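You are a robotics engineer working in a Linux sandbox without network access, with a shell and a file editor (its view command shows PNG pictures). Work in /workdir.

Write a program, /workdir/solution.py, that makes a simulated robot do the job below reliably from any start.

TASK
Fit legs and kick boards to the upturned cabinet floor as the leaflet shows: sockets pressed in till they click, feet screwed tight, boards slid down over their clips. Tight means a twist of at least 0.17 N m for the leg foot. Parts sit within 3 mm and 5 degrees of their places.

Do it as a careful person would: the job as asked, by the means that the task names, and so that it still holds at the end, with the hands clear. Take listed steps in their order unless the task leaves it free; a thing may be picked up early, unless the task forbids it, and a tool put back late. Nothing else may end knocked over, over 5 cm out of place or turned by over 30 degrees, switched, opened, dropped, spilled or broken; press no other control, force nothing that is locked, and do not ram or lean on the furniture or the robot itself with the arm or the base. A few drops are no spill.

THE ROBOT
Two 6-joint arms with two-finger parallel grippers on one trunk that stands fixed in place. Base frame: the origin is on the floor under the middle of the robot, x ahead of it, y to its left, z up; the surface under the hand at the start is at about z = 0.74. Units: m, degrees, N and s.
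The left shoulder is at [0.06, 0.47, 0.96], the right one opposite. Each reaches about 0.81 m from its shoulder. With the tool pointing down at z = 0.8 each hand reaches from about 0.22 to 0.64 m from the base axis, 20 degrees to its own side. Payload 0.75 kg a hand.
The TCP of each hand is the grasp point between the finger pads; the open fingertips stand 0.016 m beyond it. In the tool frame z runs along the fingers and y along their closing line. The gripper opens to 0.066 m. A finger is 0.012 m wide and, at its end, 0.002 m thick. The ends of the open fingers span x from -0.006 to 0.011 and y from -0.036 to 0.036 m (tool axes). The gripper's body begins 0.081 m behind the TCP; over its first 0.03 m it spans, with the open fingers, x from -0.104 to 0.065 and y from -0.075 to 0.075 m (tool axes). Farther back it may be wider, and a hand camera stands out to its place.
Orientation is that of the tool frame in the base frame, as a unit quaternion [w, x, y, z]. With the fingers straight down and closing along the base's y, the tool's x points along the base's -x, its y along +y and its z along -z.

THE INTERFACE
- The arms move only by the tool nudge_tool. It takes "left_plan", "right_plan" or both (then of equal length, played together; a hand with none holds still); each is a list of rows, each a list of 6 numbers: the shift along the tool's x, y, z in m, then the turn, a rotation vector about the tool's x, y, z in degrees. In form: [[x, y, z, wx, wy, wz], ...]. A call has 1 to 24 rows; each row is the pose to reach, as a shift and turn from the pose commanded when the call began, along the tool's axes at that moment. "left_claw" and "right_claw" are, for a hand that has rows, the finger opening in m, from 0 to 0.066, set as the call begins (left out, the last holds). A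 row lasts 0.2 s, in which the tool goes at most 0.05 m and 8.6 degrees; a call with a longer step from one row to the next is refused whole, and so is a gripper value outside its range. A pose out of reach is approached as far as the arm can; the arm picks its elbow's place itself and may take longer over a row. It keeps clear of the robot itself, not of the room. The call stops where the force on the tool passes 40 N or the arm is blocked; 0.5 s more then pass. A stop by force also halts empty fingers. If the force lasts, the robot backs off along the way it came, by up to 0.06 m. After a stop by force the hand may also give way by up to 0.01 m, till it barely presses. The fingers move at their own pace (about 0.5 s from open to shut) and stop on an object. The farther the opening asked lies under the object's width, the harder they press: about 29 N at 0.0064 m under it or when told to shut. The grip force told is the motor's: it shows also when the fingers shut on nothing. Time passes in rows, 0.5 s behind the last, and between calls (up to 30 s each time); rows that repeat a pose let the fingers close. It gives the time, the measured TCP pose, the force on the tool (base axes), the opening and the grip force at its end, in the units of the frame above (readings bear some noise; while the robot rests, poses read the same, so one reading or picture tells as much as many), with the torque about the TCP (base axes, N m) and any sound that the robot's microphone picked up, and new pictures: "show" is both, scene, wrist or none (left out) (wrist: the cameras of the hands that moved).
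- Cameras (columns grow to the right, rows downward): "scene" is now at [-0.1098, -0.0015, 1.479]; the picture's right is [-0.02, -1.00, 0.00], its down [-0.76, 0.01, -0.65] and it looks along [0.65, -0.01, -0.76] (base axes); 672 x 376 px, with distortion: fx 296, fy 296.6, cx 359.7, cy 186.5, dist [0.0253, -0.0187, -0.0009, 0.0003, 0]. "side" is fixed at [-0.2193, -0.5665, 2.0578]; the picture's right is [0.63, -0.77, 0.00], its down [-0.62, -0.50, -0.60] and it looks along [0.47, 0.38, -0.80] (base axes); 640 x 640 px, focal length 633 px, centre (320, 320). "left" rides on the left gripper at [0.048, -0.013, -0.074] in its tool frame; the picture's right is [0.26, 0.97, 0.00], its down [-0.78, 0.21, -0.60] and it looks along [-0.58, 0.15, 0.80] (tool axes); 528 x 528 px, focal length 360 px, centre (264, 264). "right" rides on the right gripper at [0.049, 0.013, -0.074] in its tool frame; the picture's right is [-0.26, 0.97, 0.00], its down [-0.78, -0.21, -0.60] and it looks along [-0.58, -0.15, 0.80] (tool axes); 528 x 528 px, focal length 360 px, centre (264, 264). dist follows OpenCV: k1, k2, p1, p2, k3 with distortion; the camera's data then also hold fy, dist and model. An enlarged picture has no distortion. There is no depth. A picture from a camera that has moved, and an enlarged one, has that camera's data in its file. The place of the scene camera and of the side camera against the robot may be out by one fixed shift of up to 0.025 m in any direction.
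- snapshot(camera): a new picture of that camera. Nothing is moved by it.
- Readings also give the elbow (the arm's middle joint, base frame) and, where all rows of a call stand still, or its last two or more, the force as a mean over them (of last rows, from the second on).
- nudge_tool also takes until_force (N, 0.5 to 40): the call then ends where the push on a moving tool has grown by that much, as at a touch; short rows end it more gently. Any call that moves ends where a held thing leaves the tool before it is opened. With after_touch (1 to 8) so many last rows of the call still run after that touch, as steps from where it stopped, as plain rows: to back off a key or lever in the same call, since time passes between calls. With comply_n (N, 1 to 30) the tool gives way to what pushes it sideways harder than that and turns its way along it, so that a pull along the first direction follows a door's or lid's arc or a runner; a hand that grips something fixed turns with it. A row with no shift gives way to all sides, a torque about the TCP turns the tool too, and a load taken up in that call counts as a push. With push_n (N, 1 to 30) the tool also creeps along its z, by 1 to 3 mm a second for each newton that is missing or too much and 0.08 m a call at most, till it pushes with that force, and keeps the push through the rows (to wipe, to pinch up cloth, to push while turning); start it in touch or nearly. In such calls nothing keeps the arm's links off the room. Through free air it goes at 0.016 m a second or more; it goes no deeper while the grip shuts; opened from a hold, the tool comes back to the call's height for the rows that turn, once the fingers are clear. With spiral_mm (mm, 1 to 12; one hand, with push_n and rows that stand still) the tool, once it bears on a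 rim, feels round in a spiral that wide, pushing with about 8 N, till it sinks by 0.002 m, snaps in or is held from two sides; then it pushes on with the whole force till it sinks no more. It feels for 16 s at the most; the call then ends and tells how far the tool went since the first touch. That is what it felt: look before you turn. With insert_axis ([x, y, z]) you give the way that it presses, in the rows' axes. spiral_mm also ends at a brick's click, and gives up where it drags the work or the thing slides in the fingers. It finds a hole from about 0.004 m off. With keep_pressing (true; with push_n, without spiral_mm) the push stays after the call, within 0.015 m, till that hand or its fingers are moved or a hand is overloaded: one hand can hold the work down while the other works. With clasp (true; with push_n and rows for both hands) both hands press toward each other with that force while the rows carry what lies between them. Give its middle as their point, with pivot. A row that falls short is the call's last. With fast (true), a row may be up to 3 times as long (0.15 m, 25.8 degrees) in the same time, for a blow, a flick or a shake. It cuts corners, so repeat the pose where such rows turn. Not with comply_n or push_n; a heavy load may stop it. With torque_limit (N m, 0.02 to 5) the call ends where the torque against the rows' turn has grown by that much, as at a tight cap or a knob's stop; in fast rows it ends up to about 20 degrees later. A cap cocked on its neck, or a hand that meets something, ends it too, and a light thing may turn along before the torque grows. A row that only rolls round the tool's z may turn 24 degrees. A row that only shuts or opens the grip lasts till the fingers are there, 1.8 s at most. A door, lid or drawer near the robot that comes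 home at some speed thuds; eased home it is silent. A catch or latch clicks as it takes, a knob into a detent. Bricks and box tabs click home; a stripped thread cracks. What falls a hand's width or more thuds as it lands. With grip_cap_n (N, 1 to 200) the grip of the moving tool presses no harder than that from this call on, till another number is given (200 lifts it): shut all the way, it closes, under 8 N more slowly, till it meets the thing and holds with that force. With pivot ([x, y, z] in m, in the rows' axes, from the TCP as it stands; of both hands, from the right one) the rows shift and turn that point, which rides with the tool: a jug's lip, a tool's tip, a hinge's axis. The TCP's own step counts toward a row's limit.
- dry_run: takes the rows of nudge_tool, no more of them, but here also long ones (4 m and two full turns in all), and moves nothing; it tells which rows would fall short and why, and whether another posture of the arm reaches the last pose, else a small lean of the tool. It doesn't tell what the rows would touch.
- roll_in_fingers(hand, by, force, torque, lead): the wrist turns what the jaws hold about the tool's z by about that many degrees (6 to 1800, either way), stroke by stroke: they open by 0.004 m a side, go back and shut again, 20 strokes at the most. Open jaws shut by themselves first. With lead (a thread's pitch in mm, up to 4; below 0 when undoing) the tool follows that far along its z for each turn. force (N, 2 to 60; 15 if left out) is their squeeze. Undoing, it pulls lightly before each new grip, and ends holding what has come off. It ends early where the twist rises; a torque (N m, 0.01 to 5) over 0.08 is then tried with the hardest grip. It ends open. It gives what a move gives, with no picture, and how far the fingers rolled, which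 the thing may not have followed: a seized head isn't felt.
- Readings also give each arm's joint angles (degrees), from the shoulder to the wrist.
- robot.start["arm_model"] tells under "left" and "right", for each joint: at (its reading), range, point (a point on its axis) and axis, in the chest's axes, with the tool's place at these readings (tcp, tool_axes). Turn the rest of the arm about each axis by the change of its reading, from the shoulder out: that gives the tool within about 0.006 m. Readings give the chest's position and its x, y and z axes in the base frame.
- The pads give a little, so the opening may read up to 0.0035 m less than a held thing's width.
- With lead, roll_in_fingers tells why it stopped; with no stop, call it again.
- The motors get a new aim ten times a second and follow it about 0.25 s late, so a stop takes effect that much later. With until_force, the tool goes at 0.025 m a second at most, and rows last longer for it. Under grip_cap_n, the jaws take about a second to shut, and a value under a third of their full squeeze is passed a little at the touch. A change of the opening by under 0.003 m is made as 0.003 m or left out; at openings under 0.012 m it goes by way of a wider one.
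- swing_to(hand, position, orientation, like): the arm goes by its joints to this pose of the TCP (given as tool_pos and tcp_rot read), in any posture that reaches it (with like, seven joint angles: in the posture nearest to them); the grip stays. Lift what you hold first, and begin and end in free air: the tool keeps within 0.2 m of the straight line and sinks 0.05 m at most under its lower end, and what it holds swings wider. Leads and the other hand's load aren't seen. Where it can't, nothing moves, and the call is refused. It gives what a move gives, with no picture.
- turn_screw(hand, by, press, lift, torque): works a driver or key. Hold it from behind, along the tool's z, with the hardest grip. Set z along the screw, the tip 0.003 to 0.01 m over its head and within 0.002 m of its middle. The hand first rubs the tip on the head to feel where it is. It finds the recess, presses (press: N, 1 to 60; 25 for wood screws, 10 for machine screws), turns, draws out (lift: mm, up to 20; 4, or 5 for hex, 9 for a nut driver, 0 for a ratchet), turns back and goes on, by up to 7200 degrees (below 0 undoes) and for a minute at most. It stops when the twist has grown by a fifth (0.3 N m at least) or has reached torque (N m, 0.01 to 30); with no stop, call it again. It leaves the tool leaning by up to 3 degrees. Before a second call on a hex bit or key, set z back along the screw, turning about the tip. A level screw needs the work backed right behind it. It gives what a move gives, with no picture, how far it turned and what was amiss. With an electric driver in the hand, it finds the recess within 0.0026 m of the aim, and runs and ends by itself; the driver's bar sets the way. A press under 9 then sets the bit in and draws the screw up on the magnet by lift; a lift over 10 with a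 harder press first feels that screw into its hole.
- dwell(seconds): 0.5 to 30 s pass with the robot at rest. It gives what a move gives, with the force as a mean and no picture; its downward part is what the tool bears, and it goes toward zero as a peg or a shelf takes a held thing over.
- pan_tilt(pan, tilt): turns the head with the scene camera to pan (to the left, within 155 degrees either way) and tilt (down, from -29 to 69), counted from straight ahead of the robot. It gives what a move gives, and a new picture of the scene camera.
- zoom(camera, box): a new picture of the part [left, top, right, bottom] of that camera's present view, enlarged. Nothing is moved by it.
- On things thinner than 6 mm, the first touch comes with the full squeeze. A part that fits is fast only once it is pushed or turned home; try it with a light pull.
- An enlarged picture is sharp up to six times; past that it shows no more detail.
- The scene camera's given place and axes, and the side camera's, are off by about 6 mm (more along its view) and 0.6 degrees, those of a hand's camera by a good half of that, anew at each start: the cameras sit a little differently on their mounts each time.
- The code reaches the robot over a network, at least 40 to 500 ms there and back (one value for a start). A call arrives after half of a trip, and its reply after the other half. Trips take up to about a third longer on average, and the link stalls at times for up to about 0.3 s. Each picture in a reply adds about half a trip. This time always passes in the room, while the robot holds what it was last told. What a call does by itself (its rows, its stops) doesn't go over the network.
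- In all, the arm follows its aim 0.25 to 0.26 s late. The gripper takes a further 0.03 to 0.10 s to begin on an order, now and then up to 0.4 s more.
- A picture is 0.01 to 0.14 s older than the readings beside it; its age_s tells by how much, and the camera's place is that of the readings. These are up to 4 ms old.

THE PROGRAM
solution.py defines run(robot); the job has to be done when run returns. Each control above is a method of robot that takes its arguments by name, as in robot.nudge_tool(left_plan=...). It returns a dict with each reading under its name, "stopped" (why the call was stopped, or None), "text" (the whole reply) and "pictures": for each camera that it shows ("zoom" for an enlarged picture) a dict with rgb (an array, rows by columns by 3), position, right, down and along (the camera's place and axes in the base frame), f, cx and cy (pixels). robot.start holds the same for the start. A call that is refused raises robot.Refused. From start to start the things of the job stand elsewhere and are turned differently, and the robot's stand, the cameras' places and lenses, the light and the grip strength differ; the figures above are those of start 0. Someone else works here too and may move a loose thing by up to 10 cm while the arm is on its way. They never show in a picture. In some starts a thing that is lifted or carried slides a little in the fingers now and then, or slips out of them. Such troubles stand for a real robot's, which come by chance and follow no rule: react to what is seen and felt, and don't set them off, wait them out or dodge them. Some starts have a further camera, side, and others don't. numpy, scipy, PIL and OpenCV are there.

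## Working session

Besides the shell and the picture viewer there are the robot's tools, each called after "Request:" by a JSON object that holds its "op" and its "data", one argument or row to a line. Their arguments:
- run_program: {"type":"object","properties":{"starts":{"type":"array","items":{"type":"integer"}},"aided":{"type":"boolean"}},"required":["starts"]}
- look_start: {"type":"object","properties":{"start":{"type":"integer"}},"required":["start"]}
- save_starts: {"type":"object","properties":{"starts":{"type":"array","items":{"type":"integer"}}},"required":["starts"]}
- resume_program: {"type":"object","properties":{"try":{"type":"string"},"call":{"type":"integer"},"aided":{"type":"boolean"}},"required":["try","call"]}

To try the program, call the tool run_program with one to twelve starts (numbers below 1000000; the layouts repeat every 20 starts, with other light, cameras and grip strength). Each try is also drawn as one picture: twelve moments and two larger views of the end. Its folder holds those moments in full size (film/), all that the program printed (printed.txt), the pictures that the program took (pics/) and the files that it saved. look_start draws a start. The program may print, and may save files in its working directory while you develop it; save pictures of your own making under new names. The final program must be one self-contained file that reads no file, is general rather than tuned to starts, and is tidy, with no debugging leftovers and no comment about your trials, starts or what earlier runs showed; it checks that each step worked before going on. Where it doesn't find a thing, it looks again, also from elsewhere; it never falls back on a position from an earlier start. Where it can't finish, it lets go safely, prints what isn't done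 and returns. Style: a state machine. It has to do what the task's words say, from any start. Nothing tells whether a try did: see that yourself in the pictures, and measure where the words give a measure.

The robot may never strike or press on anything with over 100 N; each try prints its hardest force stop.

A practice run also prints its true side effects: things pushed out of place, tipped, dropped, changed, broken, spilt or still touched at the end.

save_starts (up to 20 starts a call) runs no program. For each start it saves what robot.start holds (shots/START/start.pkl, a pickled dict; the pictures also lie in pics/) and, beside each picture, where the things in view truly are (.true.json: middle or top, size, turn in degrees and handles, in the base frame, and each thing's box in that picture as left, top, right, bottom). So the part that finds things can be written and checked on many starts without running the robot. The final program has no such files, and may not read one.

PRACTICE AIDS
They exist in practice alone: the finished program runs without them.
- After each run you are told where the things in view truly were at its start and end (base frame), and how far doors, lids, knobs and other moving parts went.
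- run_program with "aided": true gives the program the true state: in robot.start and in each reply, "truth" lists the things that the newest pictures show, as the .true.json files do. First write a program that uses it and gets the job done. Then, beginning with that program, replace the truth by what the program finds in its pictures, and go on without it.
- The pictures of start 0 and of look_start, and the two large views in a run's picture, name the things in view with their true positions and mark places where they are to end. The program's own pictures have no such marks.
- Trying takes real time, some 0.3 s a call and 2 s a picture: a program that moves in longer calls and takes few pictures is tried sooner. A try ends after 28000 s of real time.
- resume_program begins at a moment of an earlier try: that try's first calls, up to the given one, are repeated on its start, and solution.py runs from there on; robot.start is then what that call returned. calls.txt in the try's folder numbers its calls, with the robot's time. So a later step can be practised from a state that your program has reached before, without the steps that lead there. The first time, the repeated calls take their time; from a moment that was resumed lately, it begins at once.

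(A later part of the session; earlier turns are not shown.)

```bash
cd /workdir; cat src/p5_calib.py src/p6_things.py
```

```text
# ---------------------------------------------------------------- calibration

class Head:
    """The scene camera, set to look over the bench."""

    def __init__(self, robot):
        self.robot = robot
        picture = robot.pan_tilt(pan=0, tilt=52)["pictures"]["scene"]
        self.correction = np.eye(4)
        self.whole = View(picture, camera_pose(picture))

    def look(self, points, margin=0.0):
        """An enlarged picture that takes in these points."""
        picture = self.robot.zoom(camera="scene", box=self.whole.box(points, margin))["pictures"]["zoom"]
        return View(picture, self.correction @ camera_pose(picture))

    def overview(self, bench, rows, columns):
        """One picture of the bench, put together from enlarged ones."""
        (near, right), (far, left) = bench
        pixels = self.whole.pixels(np.array([[x, y, z] for x in (near, far - 0.06) for y in (right + 0.04, left - 0.04)
                                             for z in (BENCH_Z, BENCH_Z + 0.06)]))
        low, high = np.maximum(pixels.min(0), 0), np.minimum(pixels.max(0), self.whole.size)
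        tile = (high - low) / [columns, rows]
        scale = min(1 / ((tile + 6) / self.whole.size).max(), 3.4)
        centre = (self.whole.centre - low) * scale
        whole = View({"rgb": np.zeros((*((high - low) * scale).astype(int)[::-1], 3), np.uint8),
                      "f": self.whole.focal * scale, "cx": centre[0], "cy": centre[1]}, self.whole.frame)
        for column, row in itertools.product(range(columns), range(rows)):
            corners = low + tile * [[column, row], [column + 1, row + 1]] + [[-3], [3]]
            view = self.look(self.whole.on_level(corners, BENCH_Z))
            cv2.warpPerspective(view.rgb, whole.matrix @ np.linalg.inv(view.matrix), whole.size.tolist(), whole.rgb,
                                cv2.INTER_LINEAR, cv2.BORDER_TRANSPARENT)
        return whole

    def settle(self, given, true):
        self.correction = true @ inverse(given) @ self.correction
        self.whole.frame = true @ inverse(given) @ self.whole.frame


def level_pose(x, y, z, angle):
    return pose((x, y, z), axis_turn(2, angle))


def sight_floor(head):
    """The head camera's pose as given, and its pose in the floor's frame."""
    for x, y in itertools.product((0.48, 0.58, 0.40), (-0.05, -0.2, 0.1)):
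        view = head.look([x, y, FLOOR_Z] + CORNERS * [0.2, 0.3, 0])
        camera = find_holes(view, least=9)
        if camera is not None:
            closer = head.look(apply(view.frame @ inverse(camera), HOLES * 1.35))
            better = find_holes(closer, least=9)
            return view.frame, camera if better is None else better
    raise Trouble("the cabinet floor was not found")


def calibration_joints(arm, floor, count):
    """Well spread postures in which the hand's camera sees the floor's holes from on high."""
    random = np.random.default_rng(0)
    draws = random.uniform((-150, -60, -25, 0.22, -0.1, -0.15), (50, 28, 25, 0.42, 0.45, 0.15), (6000, 6))
    tools = np.tile(np.eye(4), (len(draws), 1, 1))
    tools[:, :3, :3] = Rotation.from_euler("ZYX", draws[:, :3] * [arm.sign, 1, 1], degrees=True).as_matrix()
    tools = tools @ TOOL_DOWN
    sight = arm.mount[:3, 3] + draws[:, 3:4] * unit(np.c_[draws[:, 5], -draws[:, 4], np.ones(len(draws))] @ arm.mount[:3, :3].T)
    tools[:, :3, 3] = floor[:3, 3] - (tools[:, :3, :3] @ sight[..., None])[..., 0]
    joints = arm.solve(tools)
    usable = (joints[:, 2] > 36 * DEG) & (tools[:, 2, 3] > 0.92) & (abs(tools[:, 0, 3] - 0.42) < 0.2)
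    usable &= unit((tools @ arm.mount)[:, :3, 3] - floor[:3, 3])[:, 2] > 0.62
    holes = apply(floor, HOLES * 1.15)
    shown = np.array([arm.view_from(tool, OPEN).clear(holes).sum() for tool in tools[usable]])
    joints = joints[usable][shown >= min(14, np.sort(shown)[-3 * count])]
    chosen, scale = [joints[0]], joints.std(0)
    while len(chosen) < count:
        spread = np.linalg.norm((joints[:, None] - chosen) / scale, axis=-1).min(1)
        chosen.append(joints[spread.argmax()])
    return sorted(chosen, key=lambda one: one[5])


def fit_calibration(arms, sights, floor):
    """Set each arm's joint offsets and camera mount; give the floor's pose and the misfit."""
    def misfits(values):
        floor = level_pose(values[0], values[1], FLOOR_Z, values[2])
        out = [0.3 * (values[:2] - rough[:2, 3]) / 0.03]
        for arm, own in zip(arms, values[3:].reshape(-1, 17)):
            arm.offsets, arm.mount = own[:6], arm.given_mount @ step_pose(own[6:12])
            arm.base = pose(arm.shoulder) @ step_pose(np.r_[own[12:], 0]) @ pose(-arm.shoulder)
            out.append(0.3 * own / np.repeat([0.05, 0.003, 0.006, 0.003, 0.0015, 0.003], [6, 3, 3, 2, 1, 2]))
            if sights[arm.side]:
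                joints, cameras = map(np.array, zip(*sights[arm.side]))
                steps = pose_step(inverse(floor @ cameras) @ arm.tool_at(joints) @ arm.mount)
                out.append((steps / np.repeat([MM, DEG / 3], 3)).ravel())
        return np.concatenate(out)

    rough = floor
    start = np.r_[floor[:2, 3], heading(floor), np.zeros(17 * len(arms))]
    values = least_squares(misfits, start, x_scale=0.01, loss="soft_l1").x
    return level_pose(values[0], values[1], FLOOR_Z, values[2]), np.sqrt(np.mean(misfits(values) ** 2))


def calibrate(head, arms, count=12):
    """Calibrate both arms and the head on the floor's holes; give the floor's pose."""
    given, camera = sight_floor(head)
    floor, sights = given @ inverse(camera), {arm.side: [] for arm in arms}
    for arm in arms:
        unread = []
        for joints in calibration_joints(arm, floor, count):
            arm.follow([joints] * 3, claw=OPEN)
            view = arm.look()
            unread.append((arm.joints, view))
            for joints, view in unread[::-1]:
                view.frame = arm.tool_at(joints) @ arm.mount
                seen = find_holes(view, least=10)
                if seen is not None:
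                    sights[arm.side].append((joints, seen))
                    unread = [one for one in unread if one[1] is not view]
                    floor, misfit = fit_calibration(arms, sights, floor)
        arm.follow([arm.rest])
        if len(sights[arm.side]) < 5:
            raise Trouble(f"the {arm.side} hand's camera did not make out the floor's holes")
    head.settle(given, floor @ camera)
    head.sights, head.misfit = sights, misfit
    return floor
# ---------------------------------------------------------------- things

def resting(shape, down):
    """A shape's pose when it lies at the origin on the face that looks this way."""
    planes = ConvexHull(shape.corners).equations
    plane = planes[(planes[:, :3] @ down).argmax()]
    frame = pose(rotation=Rotation.align_vectors(-UP, plane[:3])[0].as_matrix())
    return shift(*-(frame[:2, :3] @ shape.middle), -plane[3]) @ frame


@dataclass(eq=False)
class Kind:
    """A sort of thing: its tint is a span of brightness and one of warmth, both against the bench's."""
    name: str
    shape: Shape
    count: int
    tint: tuple
    downs: tuple = ()
    twins: tuple = (np.eye(4),)
    metal: bool = False

    def __post_init__(self):
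        shape = self.shape
        self.rests = [resting(shape, down) for down in ((0, 0, -1), *self.downs)]
        points = np.random.default_rng(0).uniform(shape.low, shape.high, (3000, 3))
        self.filling = points[shape.distance(points) < -0.8 * MM][:90]
        self.skin = shape.points[::max(1, len(shape.points) // 200)]

    def span(self, rest):
        """The turn in degrees after which a part that rests in this way looks the same again."""
        return 360 / len([twin for twin in self.twins if np.allclose(twin[:3, :3] @ rest[2, :3], rest[2, :3])])

    def upright(self, frame):
        return any((frame @ twin)[2, 2] > 0.95 for twin in self.twins)

    def marks(self, frame):
        """Points of a thing in this pose that show its tint; bright metal shows it on top only."""
        points = apply(frame, self.filling)
        if self.metal and abs(frame[2, 2]) > 0.9:
            points[:, 2] = apply(frame, self.shape.corners)[:, 2].max()
        return points


def turns(count):
    return tuple(turn("z", 360 * k / count) for k in range(count))


def flipped(shape, axis):
    return pose(UP * shape.high[2]) @ step_pose(np.r_[0, 0, 0, np.pi * unit(np.array(axis, float))])


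WOOD, WALNUT = (-0.6, 0.7, 0.09, 0.5), (-1.7, -0.3, 0.1, 0.52)
BOARD_DOWNS = (0, -1, 0), (0, 1, 0), (0, 0, 1)
SOCKETS = Kind("socket", SOCKET, 4, (-4, -0.65, -0.5, -0.02), ((1, 0, 0.26), (0, 0, 1)), turns(4))
POSTS = Kind("post", POST, 4, (-1.5, -0.2, -0.45, -0.08), ((1, 0, 0), (0, 0, 1)), turns(4))
CLIPS = Kind("clip", CLIP, 4, (-1.6, 0.5, 0.55, 3), ((0, 1, 0), (-1, 0, 0)), (np.eye(4), flipped(CLIP, (1, 0, 0))))
FEET = Kind("foot", FOOT, 4, (-4, 1, -0.5, -0.09), ((1, 0, -0.54), (0, 0, 1)), turns(16))
LONG_BOARDS = Kind("long board", LONG_BOARD, 1, WALNUT, BOARD_DOWNS)
SHORT_BOARDS = Kind("short board", SHORT_BOARD, 1, WALNUT, BOARD_DOWNS)
TRIMS = Kind("corner trim", TRIM, 1, (-0.8, 0.3, -0.45, -0.11), ((-1, 0, 0), (1, 0, 0), (1, 1, 0)),
             (np.eye(4), flipped(TRIM, (1, 1, 0))), metal=True)
STRIPS = Kind("strip", STRIP, 1, WOOD, (), turns(2))
RACKS = Kind("rack", RACK, 1, WOOD, (), turns(2))
PANELS = Kind("floor", PANEL, 1, WOOD)
CARDS = Kind("leaflet", CARD, 1, WOOD)
BOARDS = LONG_BOARDS, SHORT_BOARDS
PARTS = *BOARDS, POSTS, FEET, SOCKETS, CLIPS, TRIMS
POCKET = 8 * MM
BENCH = np.array([[-0.232, -0.67], [0.42, 0.67]])


@dataclass(eq=False)
class Thing:
    kind: Kind
    frame: np.ndarray
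    seat: np.ndarray = None
    score: float = 1.0

    @property
    def middle(self):
        return apply(self.frame, self.kind.shape.middle[None])[0]

    @property
    def corners(self):
        return apply(self.frame, self.kind.shape.corners)

    def distance(self, points):
        return self.kind.shape.distance(apply(inverse(self.frame), points))

    def covers(self, points, margin=0.0):
        """Whether points lie over this thing's base."""
        local, shape = apply(inverse(self.frame), points)[..., :2], self.kind.shape
        return ((local > shape.low[:2] - margin) & (local < shape.high[:2] + margin)).all(-1)


def screens(things, around=None, margin=1.5 * MM):
    """These things as what may hide another; with a thing given, only its neighbours."""
    return [(thing.kind.shape, thing.frame, margin) for thing in things if around is None or thing is not around
            and np.linalg.norm(thing.middle - around.middle) < thing.kind.shape.radius + around.kind.shape.radius + 0.1]


class Finder:
    """Finds things in one view by their tints and their edges."""

    def __init__(self, view, world):
        self.view, self.world = view, world
        self.shrink = max(1, round(1.2 * MM * view.focal / (view.eye[2] - BENCH_Z)))
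        ticks = [np.arange(*span, 4 * MM) for span in world.bench.T]
        self.grid = np.stack(np.meshgrid(*ticks, [BENCH_Z]), -1).reshape(-1, 3)
        self.grid = self.grid[view.shows(view.pixels(self.grid))]
        small = cv2.resize(view.shades, None, fx=1 / self.shrink, fy=1 / self.shrink, interpolation=cv2.INTER_AREA)
        pixels = (np.moveaxis(np.indices(small.shape[:2])[::-1], 0, -1) + 0.5) * self.shrink - 0.5
        ground = view.on_level(pixels, BENCH_Z)[..., :2]
        self.unseen = ((ground < world.bench[0]) | (ground > world.bench[1])).any(-1).astype(np.uint8)
        self.unseen[[0, -1]] = self.unseen[:, [0, -1]] = 1
        for hulls, frame, margin in view.screens:
            self.paint(self.unseen, hulls, frame, 2 * margin)
        small = small - self.bench_shade(small)
        self.brightness, self.warmth = small.mean(2), small[..., 0] - small[..., 2]

    def bench_shade(self, small):
        """The bench's own colour at each pixel, as a smooth surface."""
        y, x = np.indices(small.shape[:2]) / max(small.shape) - 0.5
        terms = np.dstack([x ** i * y ** j for i in range(4) for j in range(4 - i)]).astype(np.float32)
        bare = self.grid[self.sample(self.hidden(self.world.things), self.grid) == 0][::5]
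        if len(bare) < 100:
            return np.median(small, (0, 1))
        known, shades = self.sample(terms, bare), self.sample(small, bare)
        level = np.median(shades, 0)
        misses = shades - level
        for width in (0.3, 0.15, 0.1, 0.07):
            weighted = known.T * np.exp(-(misses.mean(1) / width) ** 2 - (misses.std(1) / 0.04) ** 2)
            factors = np.linalg.solve(weighted @ known + 0.02 * np.eye(known.shape[1]), weighted @ (shades - level))
            misses = shades - level - known @ factors
        return level + terms @ factors

    def pixels(self, points):
        return (self.view.pixels(points) + 0.5) / self.shrink - 0.5

    def sample(self, image, points):
        x, y = np.moveaxis(np.clip(self.pixels(points).round(), 0, np.array(image.shape[1::-1]) - 1).astype(int), -1, 0)
        return image[y, x]

    def paint(self, mask, hulls, frame, margin):
        for cloud in hulls.clouds:
            cloud = apply(frame, cloud)
            depth = ((cloud - self.view.eye) @ self.view.frame[:3, 2]).clip(0.02)
            outline = cv2.convexHull(self.pixels(cloud).clip(-5000, 5000).round().astype(np.int32))
            cv2.fillConvexPoly(mask, outline, 1)
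            cv2.polylines(mask, [outline], True, 1, 1 + int(2 * margin * self.view.focal / depth.mean() / self.shrink))

    def hidden(self, things):
        """The pixels that are off the bench, or taken up by the hand or by these things."""
        mask = self.unseen.copy()
        for thing in things:
            self.paint(mask, thing.kind.shape, thing.frame, 1.5 * MM)
        return mask

    @functools.cache
    def tinted(self, tint):
        """For each pixel, from 1 where it has this tint to -1."""
        return np.clip(np.minimum.reduce([(self.brightness - tint[0]) / 0.1, (tint[1] - self.brightness) / 0.1,
                                          (self.warmth - tint[2]) / 0.04, (tint[3] - self.warmth) / 0.04]), -1, 1)

    def evidence(self, kind, but=None):
        """The kind's tint; where a known thing shows, nothing counts against it, nor for it if they look alike."""
        things = self.world.all(CARDS, *PARTS) if kind in PARTS else self.world.things
        things = [thing for thing in things if thing is not but]
        alike = [thing for thing in things if max(thing.kind.tint[2], kind.tint[2]) < min(thing.kind.tint[3], kind.tint[3])]
        tint = self.tinted(kind.tint)
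        return np.where(self.hidden(things), 0.7 * np.maximum(tint, 0) * (1 - self.hidden(alike)), tint)

    def guesses(self, kind, rest, evidence, count):
        """The likeliest rough poses of a kind that rests in this way."""
        shape = kind.shape
        places = self.grid + UP * self.world.support(kind, self.grid)[:, None]
        near = cv2.dilate(cv2.blur(evidence, (3, 3)), np.ones((17, 17), np.uint8))
        places = places[self.sample(near, places + UP * kind.marks(rest)[:, 2].mean()) > 0.3]
        for card in self.world.all(CARDS):
            local = apply(inverse(card.frame), places)
            places = places[(local[:, 0] < -5 * MM) | (abs(local[:, 1]) > CARD.high[1])]
        reach = np.linalg.norm(apply(rest, shape.corners)[:, :2], axis=1).max()
        span = kind.span(rest)
        angles = np.linspace(0, span, round(span * DEG * reach / (6 * MM)), endpoint=False)
        cells = np.unique((places[:, :2] // 0.12) @ [1, 100], return_inverse=True)[1]
        fills, groups = [], []
        for k, angle in enumerate(angles):
            points = kind.marks(turn("z", angle) @ rest)
            fill = self.sample(evidence, places[:, None] + points[:10]).mean(1)
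            fill[fill > -0.1] = self.sample(evidence, places[fill > -0.1, None] + points[10:]).mean(1)
            fills.append(fill)
            groups += [(fill[cells == cell].max(), k, cell) for cell in np.unique(cells[fill > 0.1])]
        rows = []
        for best, k, cell in sorted(groups)[-200:]:
            chosen = (cells == cell) & (fills[k] > max(0.1, best - 0.45))
            centre = places[chosen].mean(0)
            guess = Thing(kind, pose(centre) @ turn("z", angles[k]) @ rest)
            others = screens(self.world.all(*PARTS), guess)
            edges = edge_scores(self.view, shape, guess.frame, places[chosen] - centre, 3 * MM, others)
            rows += list(np.c_[edges * (1 + fills[k][chosen]), np.full(len(edges), angles[k]), places[chosen]])
        rows = np.reshape(rows, (-1, 5))
        while count and len(rows):
            _, angle, *place = rows[rows[:, 0].argmax()]
            yield pose(place) @ turn("z", angle) @ rest, 2 * MM / reach / DEG
            alike = abs((rows[:, 1] - angle + span / 2) % span - span / 2) < 50
            rows, count = rows[~alike | (np.linalg.norm(rows[:, 2:] - place, axis=1) > 0.016)], count - 1

    def rate(self, thing, evidence=None):
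        """Score how well a thing shows at its place; give how much of it is in sight, and the edges it explains."""
        shape, others = thing.kind.shape, screens(self.world.things, thing)
        trace = Trace(self.view, shape, thing.frame, 1.5 * MM, others)
        thing.score = 0.0
        if len(trace.index) < 12:
            return 0.0, 0.0
        weights, trust = trace.pull(thing.frame, 0.5 * MM)[1], np.where(trace.contour, 1.0, 0.5)
        evidence = self.evidence(thing.kind, thing) if evidence is None else evidence
        votes = self.sample(evidence, thing.kind.marks(thing.frame))
        tint = np.clip(0.4 + votes.sum() / (abs(votes).sum() + 12), 0, 1)
        thing.score = tint * np.average(weights, weights=trust) * min(1.0, 0.5 + trace.sight)
        return trace.sight, (tint * weights - 0.3) @ trust * shape.spacing

    def candidates(self, kind, lying):
        evidence = self.evidence(kind).astype(np.float32)
        count = 4 + self.world.missing(kind) * (4 if kind in (CLIPS, TRIMS) else 1)
        upright = [kind.rests[0]] + [shift(z=POCKET) @ kind.rests[0]] * (kind in BOARDS)
        for rest in upright + kind.rests[1:] * lying:
            for frame, angle in self.guesses(kind, rest, evidence, count):
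                thing = Thing(kind, frame)
                others = screens(self.world.things, thing)
                frame = search_shape(kind.shape, frame, [self.view], 6.1 * MM, (-angle, 0, angle), others, 1.5 * MM)[0]
                thing.frame = fit_shape(kind.shape, frame, [self.view], blurs=(1.5, 0.8, 0.5), others=others)[0]
                yield self.rate(thing, evidence)[1] * (1.15 if rest[2, 2] > 0.9 else 1), thing

    def add(self, kinds, least, lying=False):
        """Put the best suited things of these kinds into the world, up to their numbers."""
        found = [one for kind in kinds if self.world.missing(kind) for one in self.candidates(kind, lying)]
        for _, thing in sorted(found, key=lambda one: -one[0]):
            if self.world.missing(thing.kind) and not self.world.overlaps(thing):
                self.rate(thing)
                if thing.score > least:
                    self.world.things.append(thing)

    def review(self):
        """Drop the loose things that no longer show where they were; whether there were any."""
        gone = []
        for thing in self.world.loose(*PARTS, STRIPS, RACKS):
            shape, others, before = thing.kind.shape, screens(self.world.things, thing), thing.score
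            frame = search_shape(shape, thing.frame, [self.view], 4.6 * MM, (0,), others, 1.5 * MM)[0]
            twin = Thing(thing.kind, fit_shape(shape, frame, [self.view], blurs=(1.5, 0.8, 0.5), others=others)[0])
            thing.frame, twin.frame = twin.frame, thing.frame
            if self.rate(thing)[0] > 0.35 and thing.score < min(0.3, 0.5 * before):
                gone.append(thing)
            thing.frame, thing.score = twin.frame, max(thing.score, 0.8 * before)
        self.world.things = [thing for thing in self.world.things if thing not in gone]
        return bool(gone)

    def add_card(self):
        shifts = disc(0.16, 3 * MM)
        shifts = shifts[abs(shifts[:, 0]) < 0.05]
        frames = [self.world.floor @ shift(0.265, 0, BENCH_Z - FLOOR_Z) @ turn("z", angle) @ turn("y", 25)
                  for angle in range(-15, 16)]
        scores = np.array([edge_scores(self.view, CARD, frame, shifts, 3 * MM) for frame in frames])
        which, where = np.unravel_index(scores.argmax(), scores.shape)
        self.world.things.append(Thing(CARDS, pose(shifts[where]) @ frames[which]))

    def complete(self):
        """Look for all that is missing: first for what shows clearly, then for the rest."""
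        if self.world.missing(CARDS):
            self.add_card()
        self.add((STRIPS,), 0.06)
        self.add(BOARDS, 0.35, lying=True)
        self.add((RACKS,), 0.15)
        for least, lying in ((0.58, False), (0.45, True), (0.33, True)):
            self.add(PARTS, least, lying)
        self.add((STRIPS, RACKS), 0.15)


class World:
    """What is known to be on the bench."""

    def __init__(self, floor):
        self.panel = Thing(PANELS, floor)
        self.things, self.held, self.bench = [self.panel], [], BENCH + floor[:2, 3]
        self.failures = []

    @property
    def floor(self):
        return self.panel.frame

    def all(self, *kinds):
        return [thing for thing in self.things if thing.kind in kinds]

    def loose(self, *kinds):
        return [thing for thing in self.all(*kinds) if not thing.seat]

    def missing(self, kind):
        return kind.count - len(self.all(kind))

    def mishaps(self, pick):
        """The extra cost of a pick that is like those that went wrong."""
        tool = pick.thing.frame @ pick.approach
        return sum(3.0 for side, failed in self.failures if side == pick.arm.side and (np.array(gap(tool, failed)) < (0.012, 12 * DEG)).all())

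    def move_floor(self, frame):
        for thing in self.things:
            if thing is not self.panel and (thing.seat or self.panel.covers(thing.middle[None])[0]):
                thing.frame = frame @ inverse(self.floor) @ thing.frame
        self.panel.frame = frame

    def support(self, kind, points):
        """How far above the bench a thing of this kind stands at these points."""
        heights = np.zeros(len(points))
        for holder, kinds, height in ((PANELS, PARTS, FLOOR_Z - BENCH_Z), (STRIPS, (FEET,), POCKET)):
            for thing in self.all(holder) if kind in kinds else ():
                heights[thing.covers(points)] = height
        return heights

    def overlaps(self, thing):
        points = apply(thing.frame, thing.kind.filling)
        rivals = self.all(*PARTS) if thing.kind in PARTS else self.things
        return any((other.distance(points) < 3 * MM).mean() > 0.08 for other in rivals if other is not thing)
```

```bash
cd /workdir; cat src/p7_plan.py
```

```text
# ---------------------------------------------------------------- planning

PAD = np.array([2.5, 0.0, 8.0]) * MM
HOVER = 0.05
NEVER = 1e3
REGRIP = 4.0
X, Y = np.eye(3)[:2]

# Where a kind can be pinched: point and width in millimetres, closing line, and extra cost.
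# Only the pinches that cost less than 1 are good enough for fitting.
PINCHES = {
    SOCKETS: [((0, 0, 30.5), 40.6, Y, 0), ((11, 0, 32), 40.6, Y, 1.2), ((-11, 0, 32), 40.6, Y, 1.2), ((0, 0, 13.5), 53.4, Y, 2)],
    POSTS: [((0, 0, 58), 29.4, Y, 0), ((0, 0, 70), 29.4, Y, 0.5), ((0, 0, 40), 29.4, Y, 1), ((0, 0, 18), 29.4, Y, 1.2),
            ((6, 0, 73), 29.4, Y, 1.5), ((-6, 0, 73), 29.4, Y, 1.5)],
    CLIPS: [((0, 0, 10.5), 37.4, Y, 0), ((8, 0, 10.5), 53.3, X, 0.7), ((11, 0, 9), 37.4, Y, 1.2), ((-11, 0, 9), 37.4, Y, 1.2)],
    FEET: [((0, 0, 32), 48.2, Y, 0), ((0, 0, 12), 20, Y, 2)],
    TRIMS: [((3.3, 9.6, 85), 27.8, X, 0), ((9.6, 3.3, 85), 27.8, Y, 0), ((3.3, 9.6, 60), 27.8, X, 1), ((9.6, 3.3, 60), 27.8, Y, 1)],
    **{kind: [((0, -8, 70), 16, Y, 0), ((0, -8, 78), 16, Y, 0.4), ((-25, -8, 72), 16, Y, 1.5), ((25, -8, 72), 16, Y, 1.5),
              ((0, -8, 20), 16, Y, 2)] for kind in BOARDS}}


@dataclass(eq=False)
class Seat:
    """A part's place in the floor's frame, what guides it, how deep it goes, and how far short it is let go."""
    kind: Kind
    frame: np.ndarray
    guides: tuple
    depth: float
    short: float = 0.0


def on_leg(kind, leg, guide, bottom, depth, angle=0, short=0):
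    return Seat(kind, pose(LEGS[leg] + bottom * MM * UP) @ turn("z", angle), (guide,), depth * MM, short * MM)


STEPS = (
    [on_leg(SOCKETS, leg, PANELS, -11, 11) for leg in (3, 2, 0, 1)],
    [on_leg(POSTS, leg, SOCKETS, 5, 24) for leg in (3, 2, 0, 1)],
    [on_leg(CLIPS, leg, POSTS, 29, 56, 180) for leg in (0, 1)],
    [on_leg(CLIPS, 2, POSTS, 29, 56, -90), on_leg(CLIPS, 1, POSTS, 43, 42, -90)],
    [on_leg(FEET, leg, POSTS, 59, 26, short=16) for leg in (3, 2, 0, 1)],
    [Seat(LONG_BOARDS, shift(-100.8 * MM, 15 * MM) @ turn("z", -90), (CLIPS,), 43 * MM)],
    [Seat(SHORT_BOARDS, shift(7.5 * MM, -120.8 * MM), (CLIPS,), 57 * MM)],
    [Seat(TRIMS, shift(-108.8 * MM, -128.8 * MM), BOARDS, 90 * MM, 16 * MM)])


def skin(corners, spacing):
    """Points spread over a convex solid's surface."""
    shares = np.random.default_rng(0).dirichlet([0.4] * 3, 300)
    points = np.concatenate([corners, *(shares @ corners[face] for face in ConvexHull(corners).simplices)])
    return points[np.unique(points // spacing, axis=0, return_index=True)[1]]


@functools.cache
def hand_skin(sign):
    """Points on a shut hand, and the way each moves as it opens."""
    parts = [(skin(corners, spacing * MM), side) for side in (-1, 1) for corners, spacing in zip(finger(side, 0), (6, 15))]
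    parts += [(skin(corners, 19 * MM), 0) for corners in hand_body(sign)]
    return np.concatenate([points for points, _ in parts]), np.concatenate([np.full(len(points), side) for points, side in parts])


def hand_points(sign, tools, openings):
    points, sides = hand_skin(sign)
    points = points + np.multiply.outer(np.multiply.outer(np.broadcast_to(openings, len(tools)), sides / 2), Y)
    return apply(tools, points)


def tilt_of(tools):
    return np.arccos(np.clip(-tools[..., 2, 2], -1, 1)) / DEG


def raised(tools, heights):
    out = np.array(tools)
    out[..., 2, 3] += heights
    return out


def backed(tools, distance):
    """Tool poses drawn back, half upward and half along the fingers."""
    out = np.array(tools)
    out[..., :3, 3] += distance * unit(UP - tools[..., :3, 2])
    return out


@functools.cache
def grips_of(kind):
    """The tool's poses in a part's frame, with the width and the cost of each grip."""
    both_ways = not any(np.allclose(twin, turn("z", 180)) for twin in kind.twins)
    rows = [(pose(np.array(point) * MM) @ turn("z", 90 * line[0] + flip) @ turn("y", angle) @ TOOL_DOWN @ pose(-PAD), width * MM, cost)
            for point, width, line, cost in PINCHES[kind] for flip in (0, 180)[:1 + both_ways]
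            for angle in np.r_[-70:71:5, 80:281:10]]
    tools, widths, costs = map(np.array, zip(*rows))
    gaps = kind.shape.distance(hand_points(1, tools, widths + 2 * MM)) - np.where(hand_skin(1)[1], 0, 5 * MM)
    free = gaps.min(1) > 0
    return tools[free], widths[free], costs[free]


def opening_for(width):
    return np.minimum(width + 14 * MM, OPEN)


def strain(arm, tools):
    """How awkward these tool poses are for an arm."""
    joints = arm.solve(tools) / DEG
    near_limits = np.stack([(joints[..., 1] - 58) / 7, (40 - joints[..., 2]) / 13, (24 - joints[..., 4]) / 10,
                            (joints[..., 4] - 108) / 10, (abs(joints[..., 3]) - 100) / 50, (abs(joints[..., 5]) - 145) / 20])
    cost = (np.maximum(near_limits, 0) ** 2).sum(0) + (tilt_of(tools) / 45) ** 2 + (joints[..., 5] / 250) ** 2
    return np.nan_to_num(cost, nan=NEVER)


def clearance(world, points, ignore=(), mates=(), most=20 * MM):
    """For each set of points (sets, points, 3), its least distance from the bench and the things on it."""
    gaps = np.minimum(points[..., 2].min(1) - BENCH_Z + 5 * MM, most)
    things = [(thing, thing.corners) for thing in world.things if thing not in ignore]
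    for tall in (False, True):
        group = [(thing, corners) for thing, corners in things if (thing.kind is CARDS) == tall]
        owners, which = np.nonzero(points[..., 2] < max([corners[:, 2].max() for _, corners in group], default=0) + most)
        low = points[owners, which]
        for thing, corners in group:
            near = np.flatnonzero(abs(low[:, 1] - thing.middle[1]) < np.ptp(corners[:, 1]) / 2 + 2 * most)
            near = near[((low[near] > corners.min(0) - most) & (low[near] < corners.max(0) + most)).all(1)]
            np.minimum.at(gaps, owners[near], thing.distance(low[near]) + 6 * MM * (thing in mates))
    return gaps


def arm_clearance(world, arm, tools, openings, ignore=(), mates=(), most=20 * MM):
    """The same for a hand and its forearm."""
    gaps = []
    for k in range(0, len(tools), 1000):
        some = tools[k:k + 1000]
        links = chain(arm.shoulder, np.nan_to_num(arm.solve(some)))[1]
        forearm = links[:, 3:4] + (links[:, 2:3] - links[:, 3:4]) * np.linspace(0, 0.7, 12)[:, None] - 0.04 * UP
        hand = hand_points(arm.sign, some, np.broadcast_to(openings, len(tools))[k:k + 1000])
        hand[:, hand_skin(arm.sign)[1] == 0, 2] -= 5 * MM
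        gaps.append(clearance(world, np.concatenate([hand, forearm], 1), ignore, mates, most))
    return np.concatenate(gaps or [[]])


def reach_costs(world, arm, stations, openings, ignore=(), mates=()):
    """The cost of working at the first of these tool poses and passing through the others."""
    costs = strain(arm, stations[0])
    openings = np.broadcast_to(openings, costs.shape)
    for tools in stations[1:]:
        fine = costs < NEVER
        costs[fine] = np.maximum(costs[fine], strain(arm, tools[fine]))
    gaps = np.full(len(costs), 20 * MM)
    for tools in stations:
        fine = (costs < NEVER) & (gaps > 2 * MM)
        gaps[fine] = np.minimum(gaps[fine], arm_clearance(world, arm, tools[fine], openings[fine], ignore, mates))
    return np.where(gaps > 2 * MM, costs + (np.maximum(11 * MM - gaps, 0) / (4.5 * MM)) ** 2, NEVER)


def about_wheel(tilt, angles):
    """Tool poses that pinch a wheel at the origin from these sides."""
    return np.array([turn("z", angle) @ turn("y", tilt) @ TOOL_DOWN @ pose(-PAD + 3 * MM * UP) for angle in angles])


def free_turn(world, arm, tools, ignore):
    """For each pose in a sequence, through how many of the next ones the open hand can go on."""
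    fine = reach_costs(world, arm, [tools], OPEN, ignore) - (tilt_of(tools) / 45) ** 2 < 2.2
    fine[1:] &= abs(np.diff(np.nan_to_num(arm.solve(tools)), axis=0)).max(1) < 25 * DEG
    stops = np.r_[np.flatnonzero(~fine), len(tools)]
    return stops[np.searchsorted(stops, np.arange(len(tools)))] - np.arange(len(tools))


def best_sweep(world, arm, foot):
    """The longest clockwise sweep of the hand about a foot's wheel, as poses about the origin."""
    options = []
    for tilt in range(-55, 56, 5):
        tools = about_wheel(tilt, np.arange(360, -360, -5))
        runs = free_turn(world, arm, pose(wheel_of(foot.frame)) @ tools, [foot])
        options.append((runs.max() - abs(tilt) / 8, tools[runs.argmax():][:runs.max()]))
    return max(options, key=lambda option: option[0])[1]


def wheel_of(frame):
    return apply(frame, 32 * MM * UP[None])[0]


@dataclass
class Pick:
    """A way to take a thing up: the tool's pose in the thing's frame before the fingers shut, and after."""
    cost: float
    thing: Thing
    arm: Arm
    approach: np.ndarray
    grip: np.ndarray
    index: int
    width: float
    opening: float


class Routes:
    """The cheapest ways to bring parts of one kind to a seat, if need be by setting them down in between."""

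    def __init__(self, world, arms, seat):
        self.world, self.arms, self.seat, self.kind = world, arms, seat, seat.kind
        self.grips, self.widths, self.extra = grips_of(self.kind)
        self.twins = np.array(self.kind.twins)
        self.spots, self.onward = np.zeros((0, 4, 4)), np.zeros(0)
        exact = self.extra < 1
        self.values = np.full((len(arms), len(self.grips)), NEVER)
        for values, arm in zip(self.values, arms):
            values[exact] = self.fitting_costs(arm, self.grips[exact], self.widths[exact]).min(0)

    def fitting_costs(self, arm, grips, widths):
        """For each twin of the seat and each grip, the cost of fitting the part."""
        home = self.world.floor @ self.seat.frame
        tools = (home @ self.twins[:, None] @ grips).reshape(-1, 4, 4)
        low = raised(tools, self.seat.short)
        mates = [thing for thing in self.world.things if thing.seat is not None and thing.distance(
            apply(home, self.kind.shape.points)).min() < 6 * MM] + [self.world.panel]
        stations = [low, raised(tools, self.seat.depth + 0.015), raised(low, 0.015), raised(low, 0.035)]
        gone = self.world.held or [thing for thing in self.world.all(self.kind) if thing.seat is None]
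        costs = reach_costs(self.world, arm, stations, np.tile(widths + 8 * MM, len(self.twins)), gone, mates)
        return np.where(tilt_of(tools) < 68, 1.5 * costs, NEVER).reshape(len(self.twins), -1)

    def table_costs(self, arm, frames, grips, openings, ignore, thorough=True):
        """For parts that rest in these poses, the cost of each twin of each grip."""
        tools = frames[:, None, None] @ self.twins[:, None] @ grips
        costs, steep = np.full(tools.shape[:3], NEVER), tilt_of(tools) < 76
        tools = tools[steep]
        stations = [tools] + [backed(tools, 0.3 * HOVER), backed(tools, HOVER), raised(tools, 0.03)] * thorough
        costs[steep] = reach_costs(self.world, arm, stations, np.broadcast_to(openings, steep.shape)[steep], ignore, [self.world.panel])
        return costs

    def free_spots(self, rests, ignore, count=36):
        """Poses in which a part can be set down with room around it."""
        world = self.world
        ticks = [np.arange(low + 0.03, high - 0.03, 0.012) for low, high in world.bench.T]
        places = np.stack(np.meshgrid(*ticks, [BENCH_Z]), -1).reshape(-1, 3)
        places = places[world.panel.covers(places, -0.028) | ~world.panel.covers(places, 0.03)]
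        places += UP * world.support(self.kind, places)[:, None]
        room = np.minimum.reduce([thing.distance(places + 0.01 * UP) for thing in world.things[1:] if thing not in ignore])
        merit = np.minimum(room, 0.08) - 0.2 * np.linalg.norm(places[:, :2] - (0.32, 0), axis=1)
        merit[(room < 0.032) | (places[:, 0] > 0.62)] = -np.inf
        spots = []
        while count and merit.max() > -np.inf:
            place, count = places[merit.argmax()], count - 1
            merit[np.linalg.norm(places - place, axis=1) < 0.05] = -np.inf
            spots += [pose(place) @ turn("z", angle) @ rest for rest in rests
                      for angle in np.arange(0, self.kind.span(rest) - 8, 15)]
        spots = np.reshape(spots, (-1, 4, 4))
        points = apply(spots, self.kind.skin)
        on_panel = world.panel.covers(points)
        sound = ((points[..., :2] > world.bench[0]) & (points[..., :2] < world.bench[1])).all((1, 2))
        sound &= on_panel.all(1) | ~world.panel.covers(points, 8 * MM).any(1)
        points[..., 2] += 0.015
        return spots[sound & (clearance(world, points, (*ignore, world.panel)) > 0.014)]

    def add_detours(self, things):
        """Work out, backward from the seat, what it costs to go on from each free spot."""
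        rests = self.kind.rests[:1] if self.kind.upright(things[0].frame) else self.kind.rests
        ignore = things if len(things) == 1 else ()
        self.spots = self.free_spots(rests, ignore)
        usual = np.flatnonzero((self.extra < 1) | (len(rests) > 1))
        costs = np.array([self.table_costs(arm, self.spots, self.grips[usual], opening_for(self.widths[usual]), ignore, False).min(1)
                          for arm in self.arms]) + self.extra[usual]
        for _ in range(3):
            self.onward = REGRIP + (0.5 * costs + self.values[:, None, usual]).min((0, 2))
            self.values[:, usual] = np.minimum(self.values[:, usual], (0.5 * costs + self.onward[:, None]).min(1, initial=NEVER))

    def set_down(self, arm, grip, width, ignore):
        """The cost of going on by way of a free spot, and the part's pose there."""
        order = np.argsort(self.onward)
        order = order[self.onward[order] < NEVER / 3]
        costs = self.table_costs(arm, self.spots[order], grip[None], min(width + 10 * MM, OPEN), ignore)[..., 0]
        costs = 0.5 * costs + self.onward[order, None]
        if not costs.size or costs.min() > NEVER / 3:
            return NEVER, None
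        spot, twin = np.unravel_index(costs.argmin(), costs.shape)
        return costs.min(), self.spots[order[spot]] @ self.twins[twin]

    def picks(self, thing, skew=0):
        """The ways to take a thing up; a skewed grip lets the part turn in the closing fingers."""
        frame = spun(thing.frame, thing.middle, turn("z", skew))
        widths = self.widths * (1 + 0.7 * abs(np.sin(skew * DEG)))
        for arm in self.arms:
            for openings, tight in ((opening_for(widths), 0), (np.minimum(widths + 8 * MM, OPEN), 1)):
                costs = self.table_costs(arm, frame[None], self.grips, openings, (thing,))[0]
                for k in np.flatnonzero((costs.min(0) < NEVER) & (openings - widths > 6 * MM)):
                    grip = self.twins[costs[:, k].argmin()] @ self.grips[k]
                    cost = costs[:, k].min() + self.extra[k] + tight + (skew / 13) ** 2
                    pick = Pick(cost, thing, arm, inverse(thing.frame) @ frame @ grip, grip, k, self.widths[k], openings[k])
                    pick.cost += self.world.mishaps(pick)
                    yield pick

    def best_pick(self, things):
        """The first move of the cheapest way for any of these things, with the whole way's cost."""
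        picks = [pick for thing in things for pick in self.picks(thing)]
        ways = [(pick.cost + self.values[self.arms.index(pick.arm), pick.index], pick) for pick in picks]
        cost, best = min(ways, key=lambda way: way[0], default=(NEVER, None))
        if cost > REGRIP + 3:
            things = [thing for thing in things if self.kind.upright(thing.frame)] or things
            self.add_detours(things)
            cost, best = self.best_detour([pick for pick in picks if pick.thing in things], cost, best)
        if cost > 2 * REGRIP + 3:
            skewed = [pick for thing in things for skew in (-12, 12, -22, 22, -32, 32) for pick in self.picks(thing, skew)]
            cost, best = self.best_detour(skewed, cost, best)
        return cost, best

    def best_detour(self, picks, cost, best):
        for pick in sorted(picks, key=lambda pick: pick.cost)[:60]:
            if pick.cost + self.onward.min(initial=NEVER) < cost:
                whole = pick.cost + self.set_down(pick.arm, pick.grip, pick.width, (pick.thing,))[0]
                if whole < cost:
                    cost, best = whole, pick
        return cost, best
```

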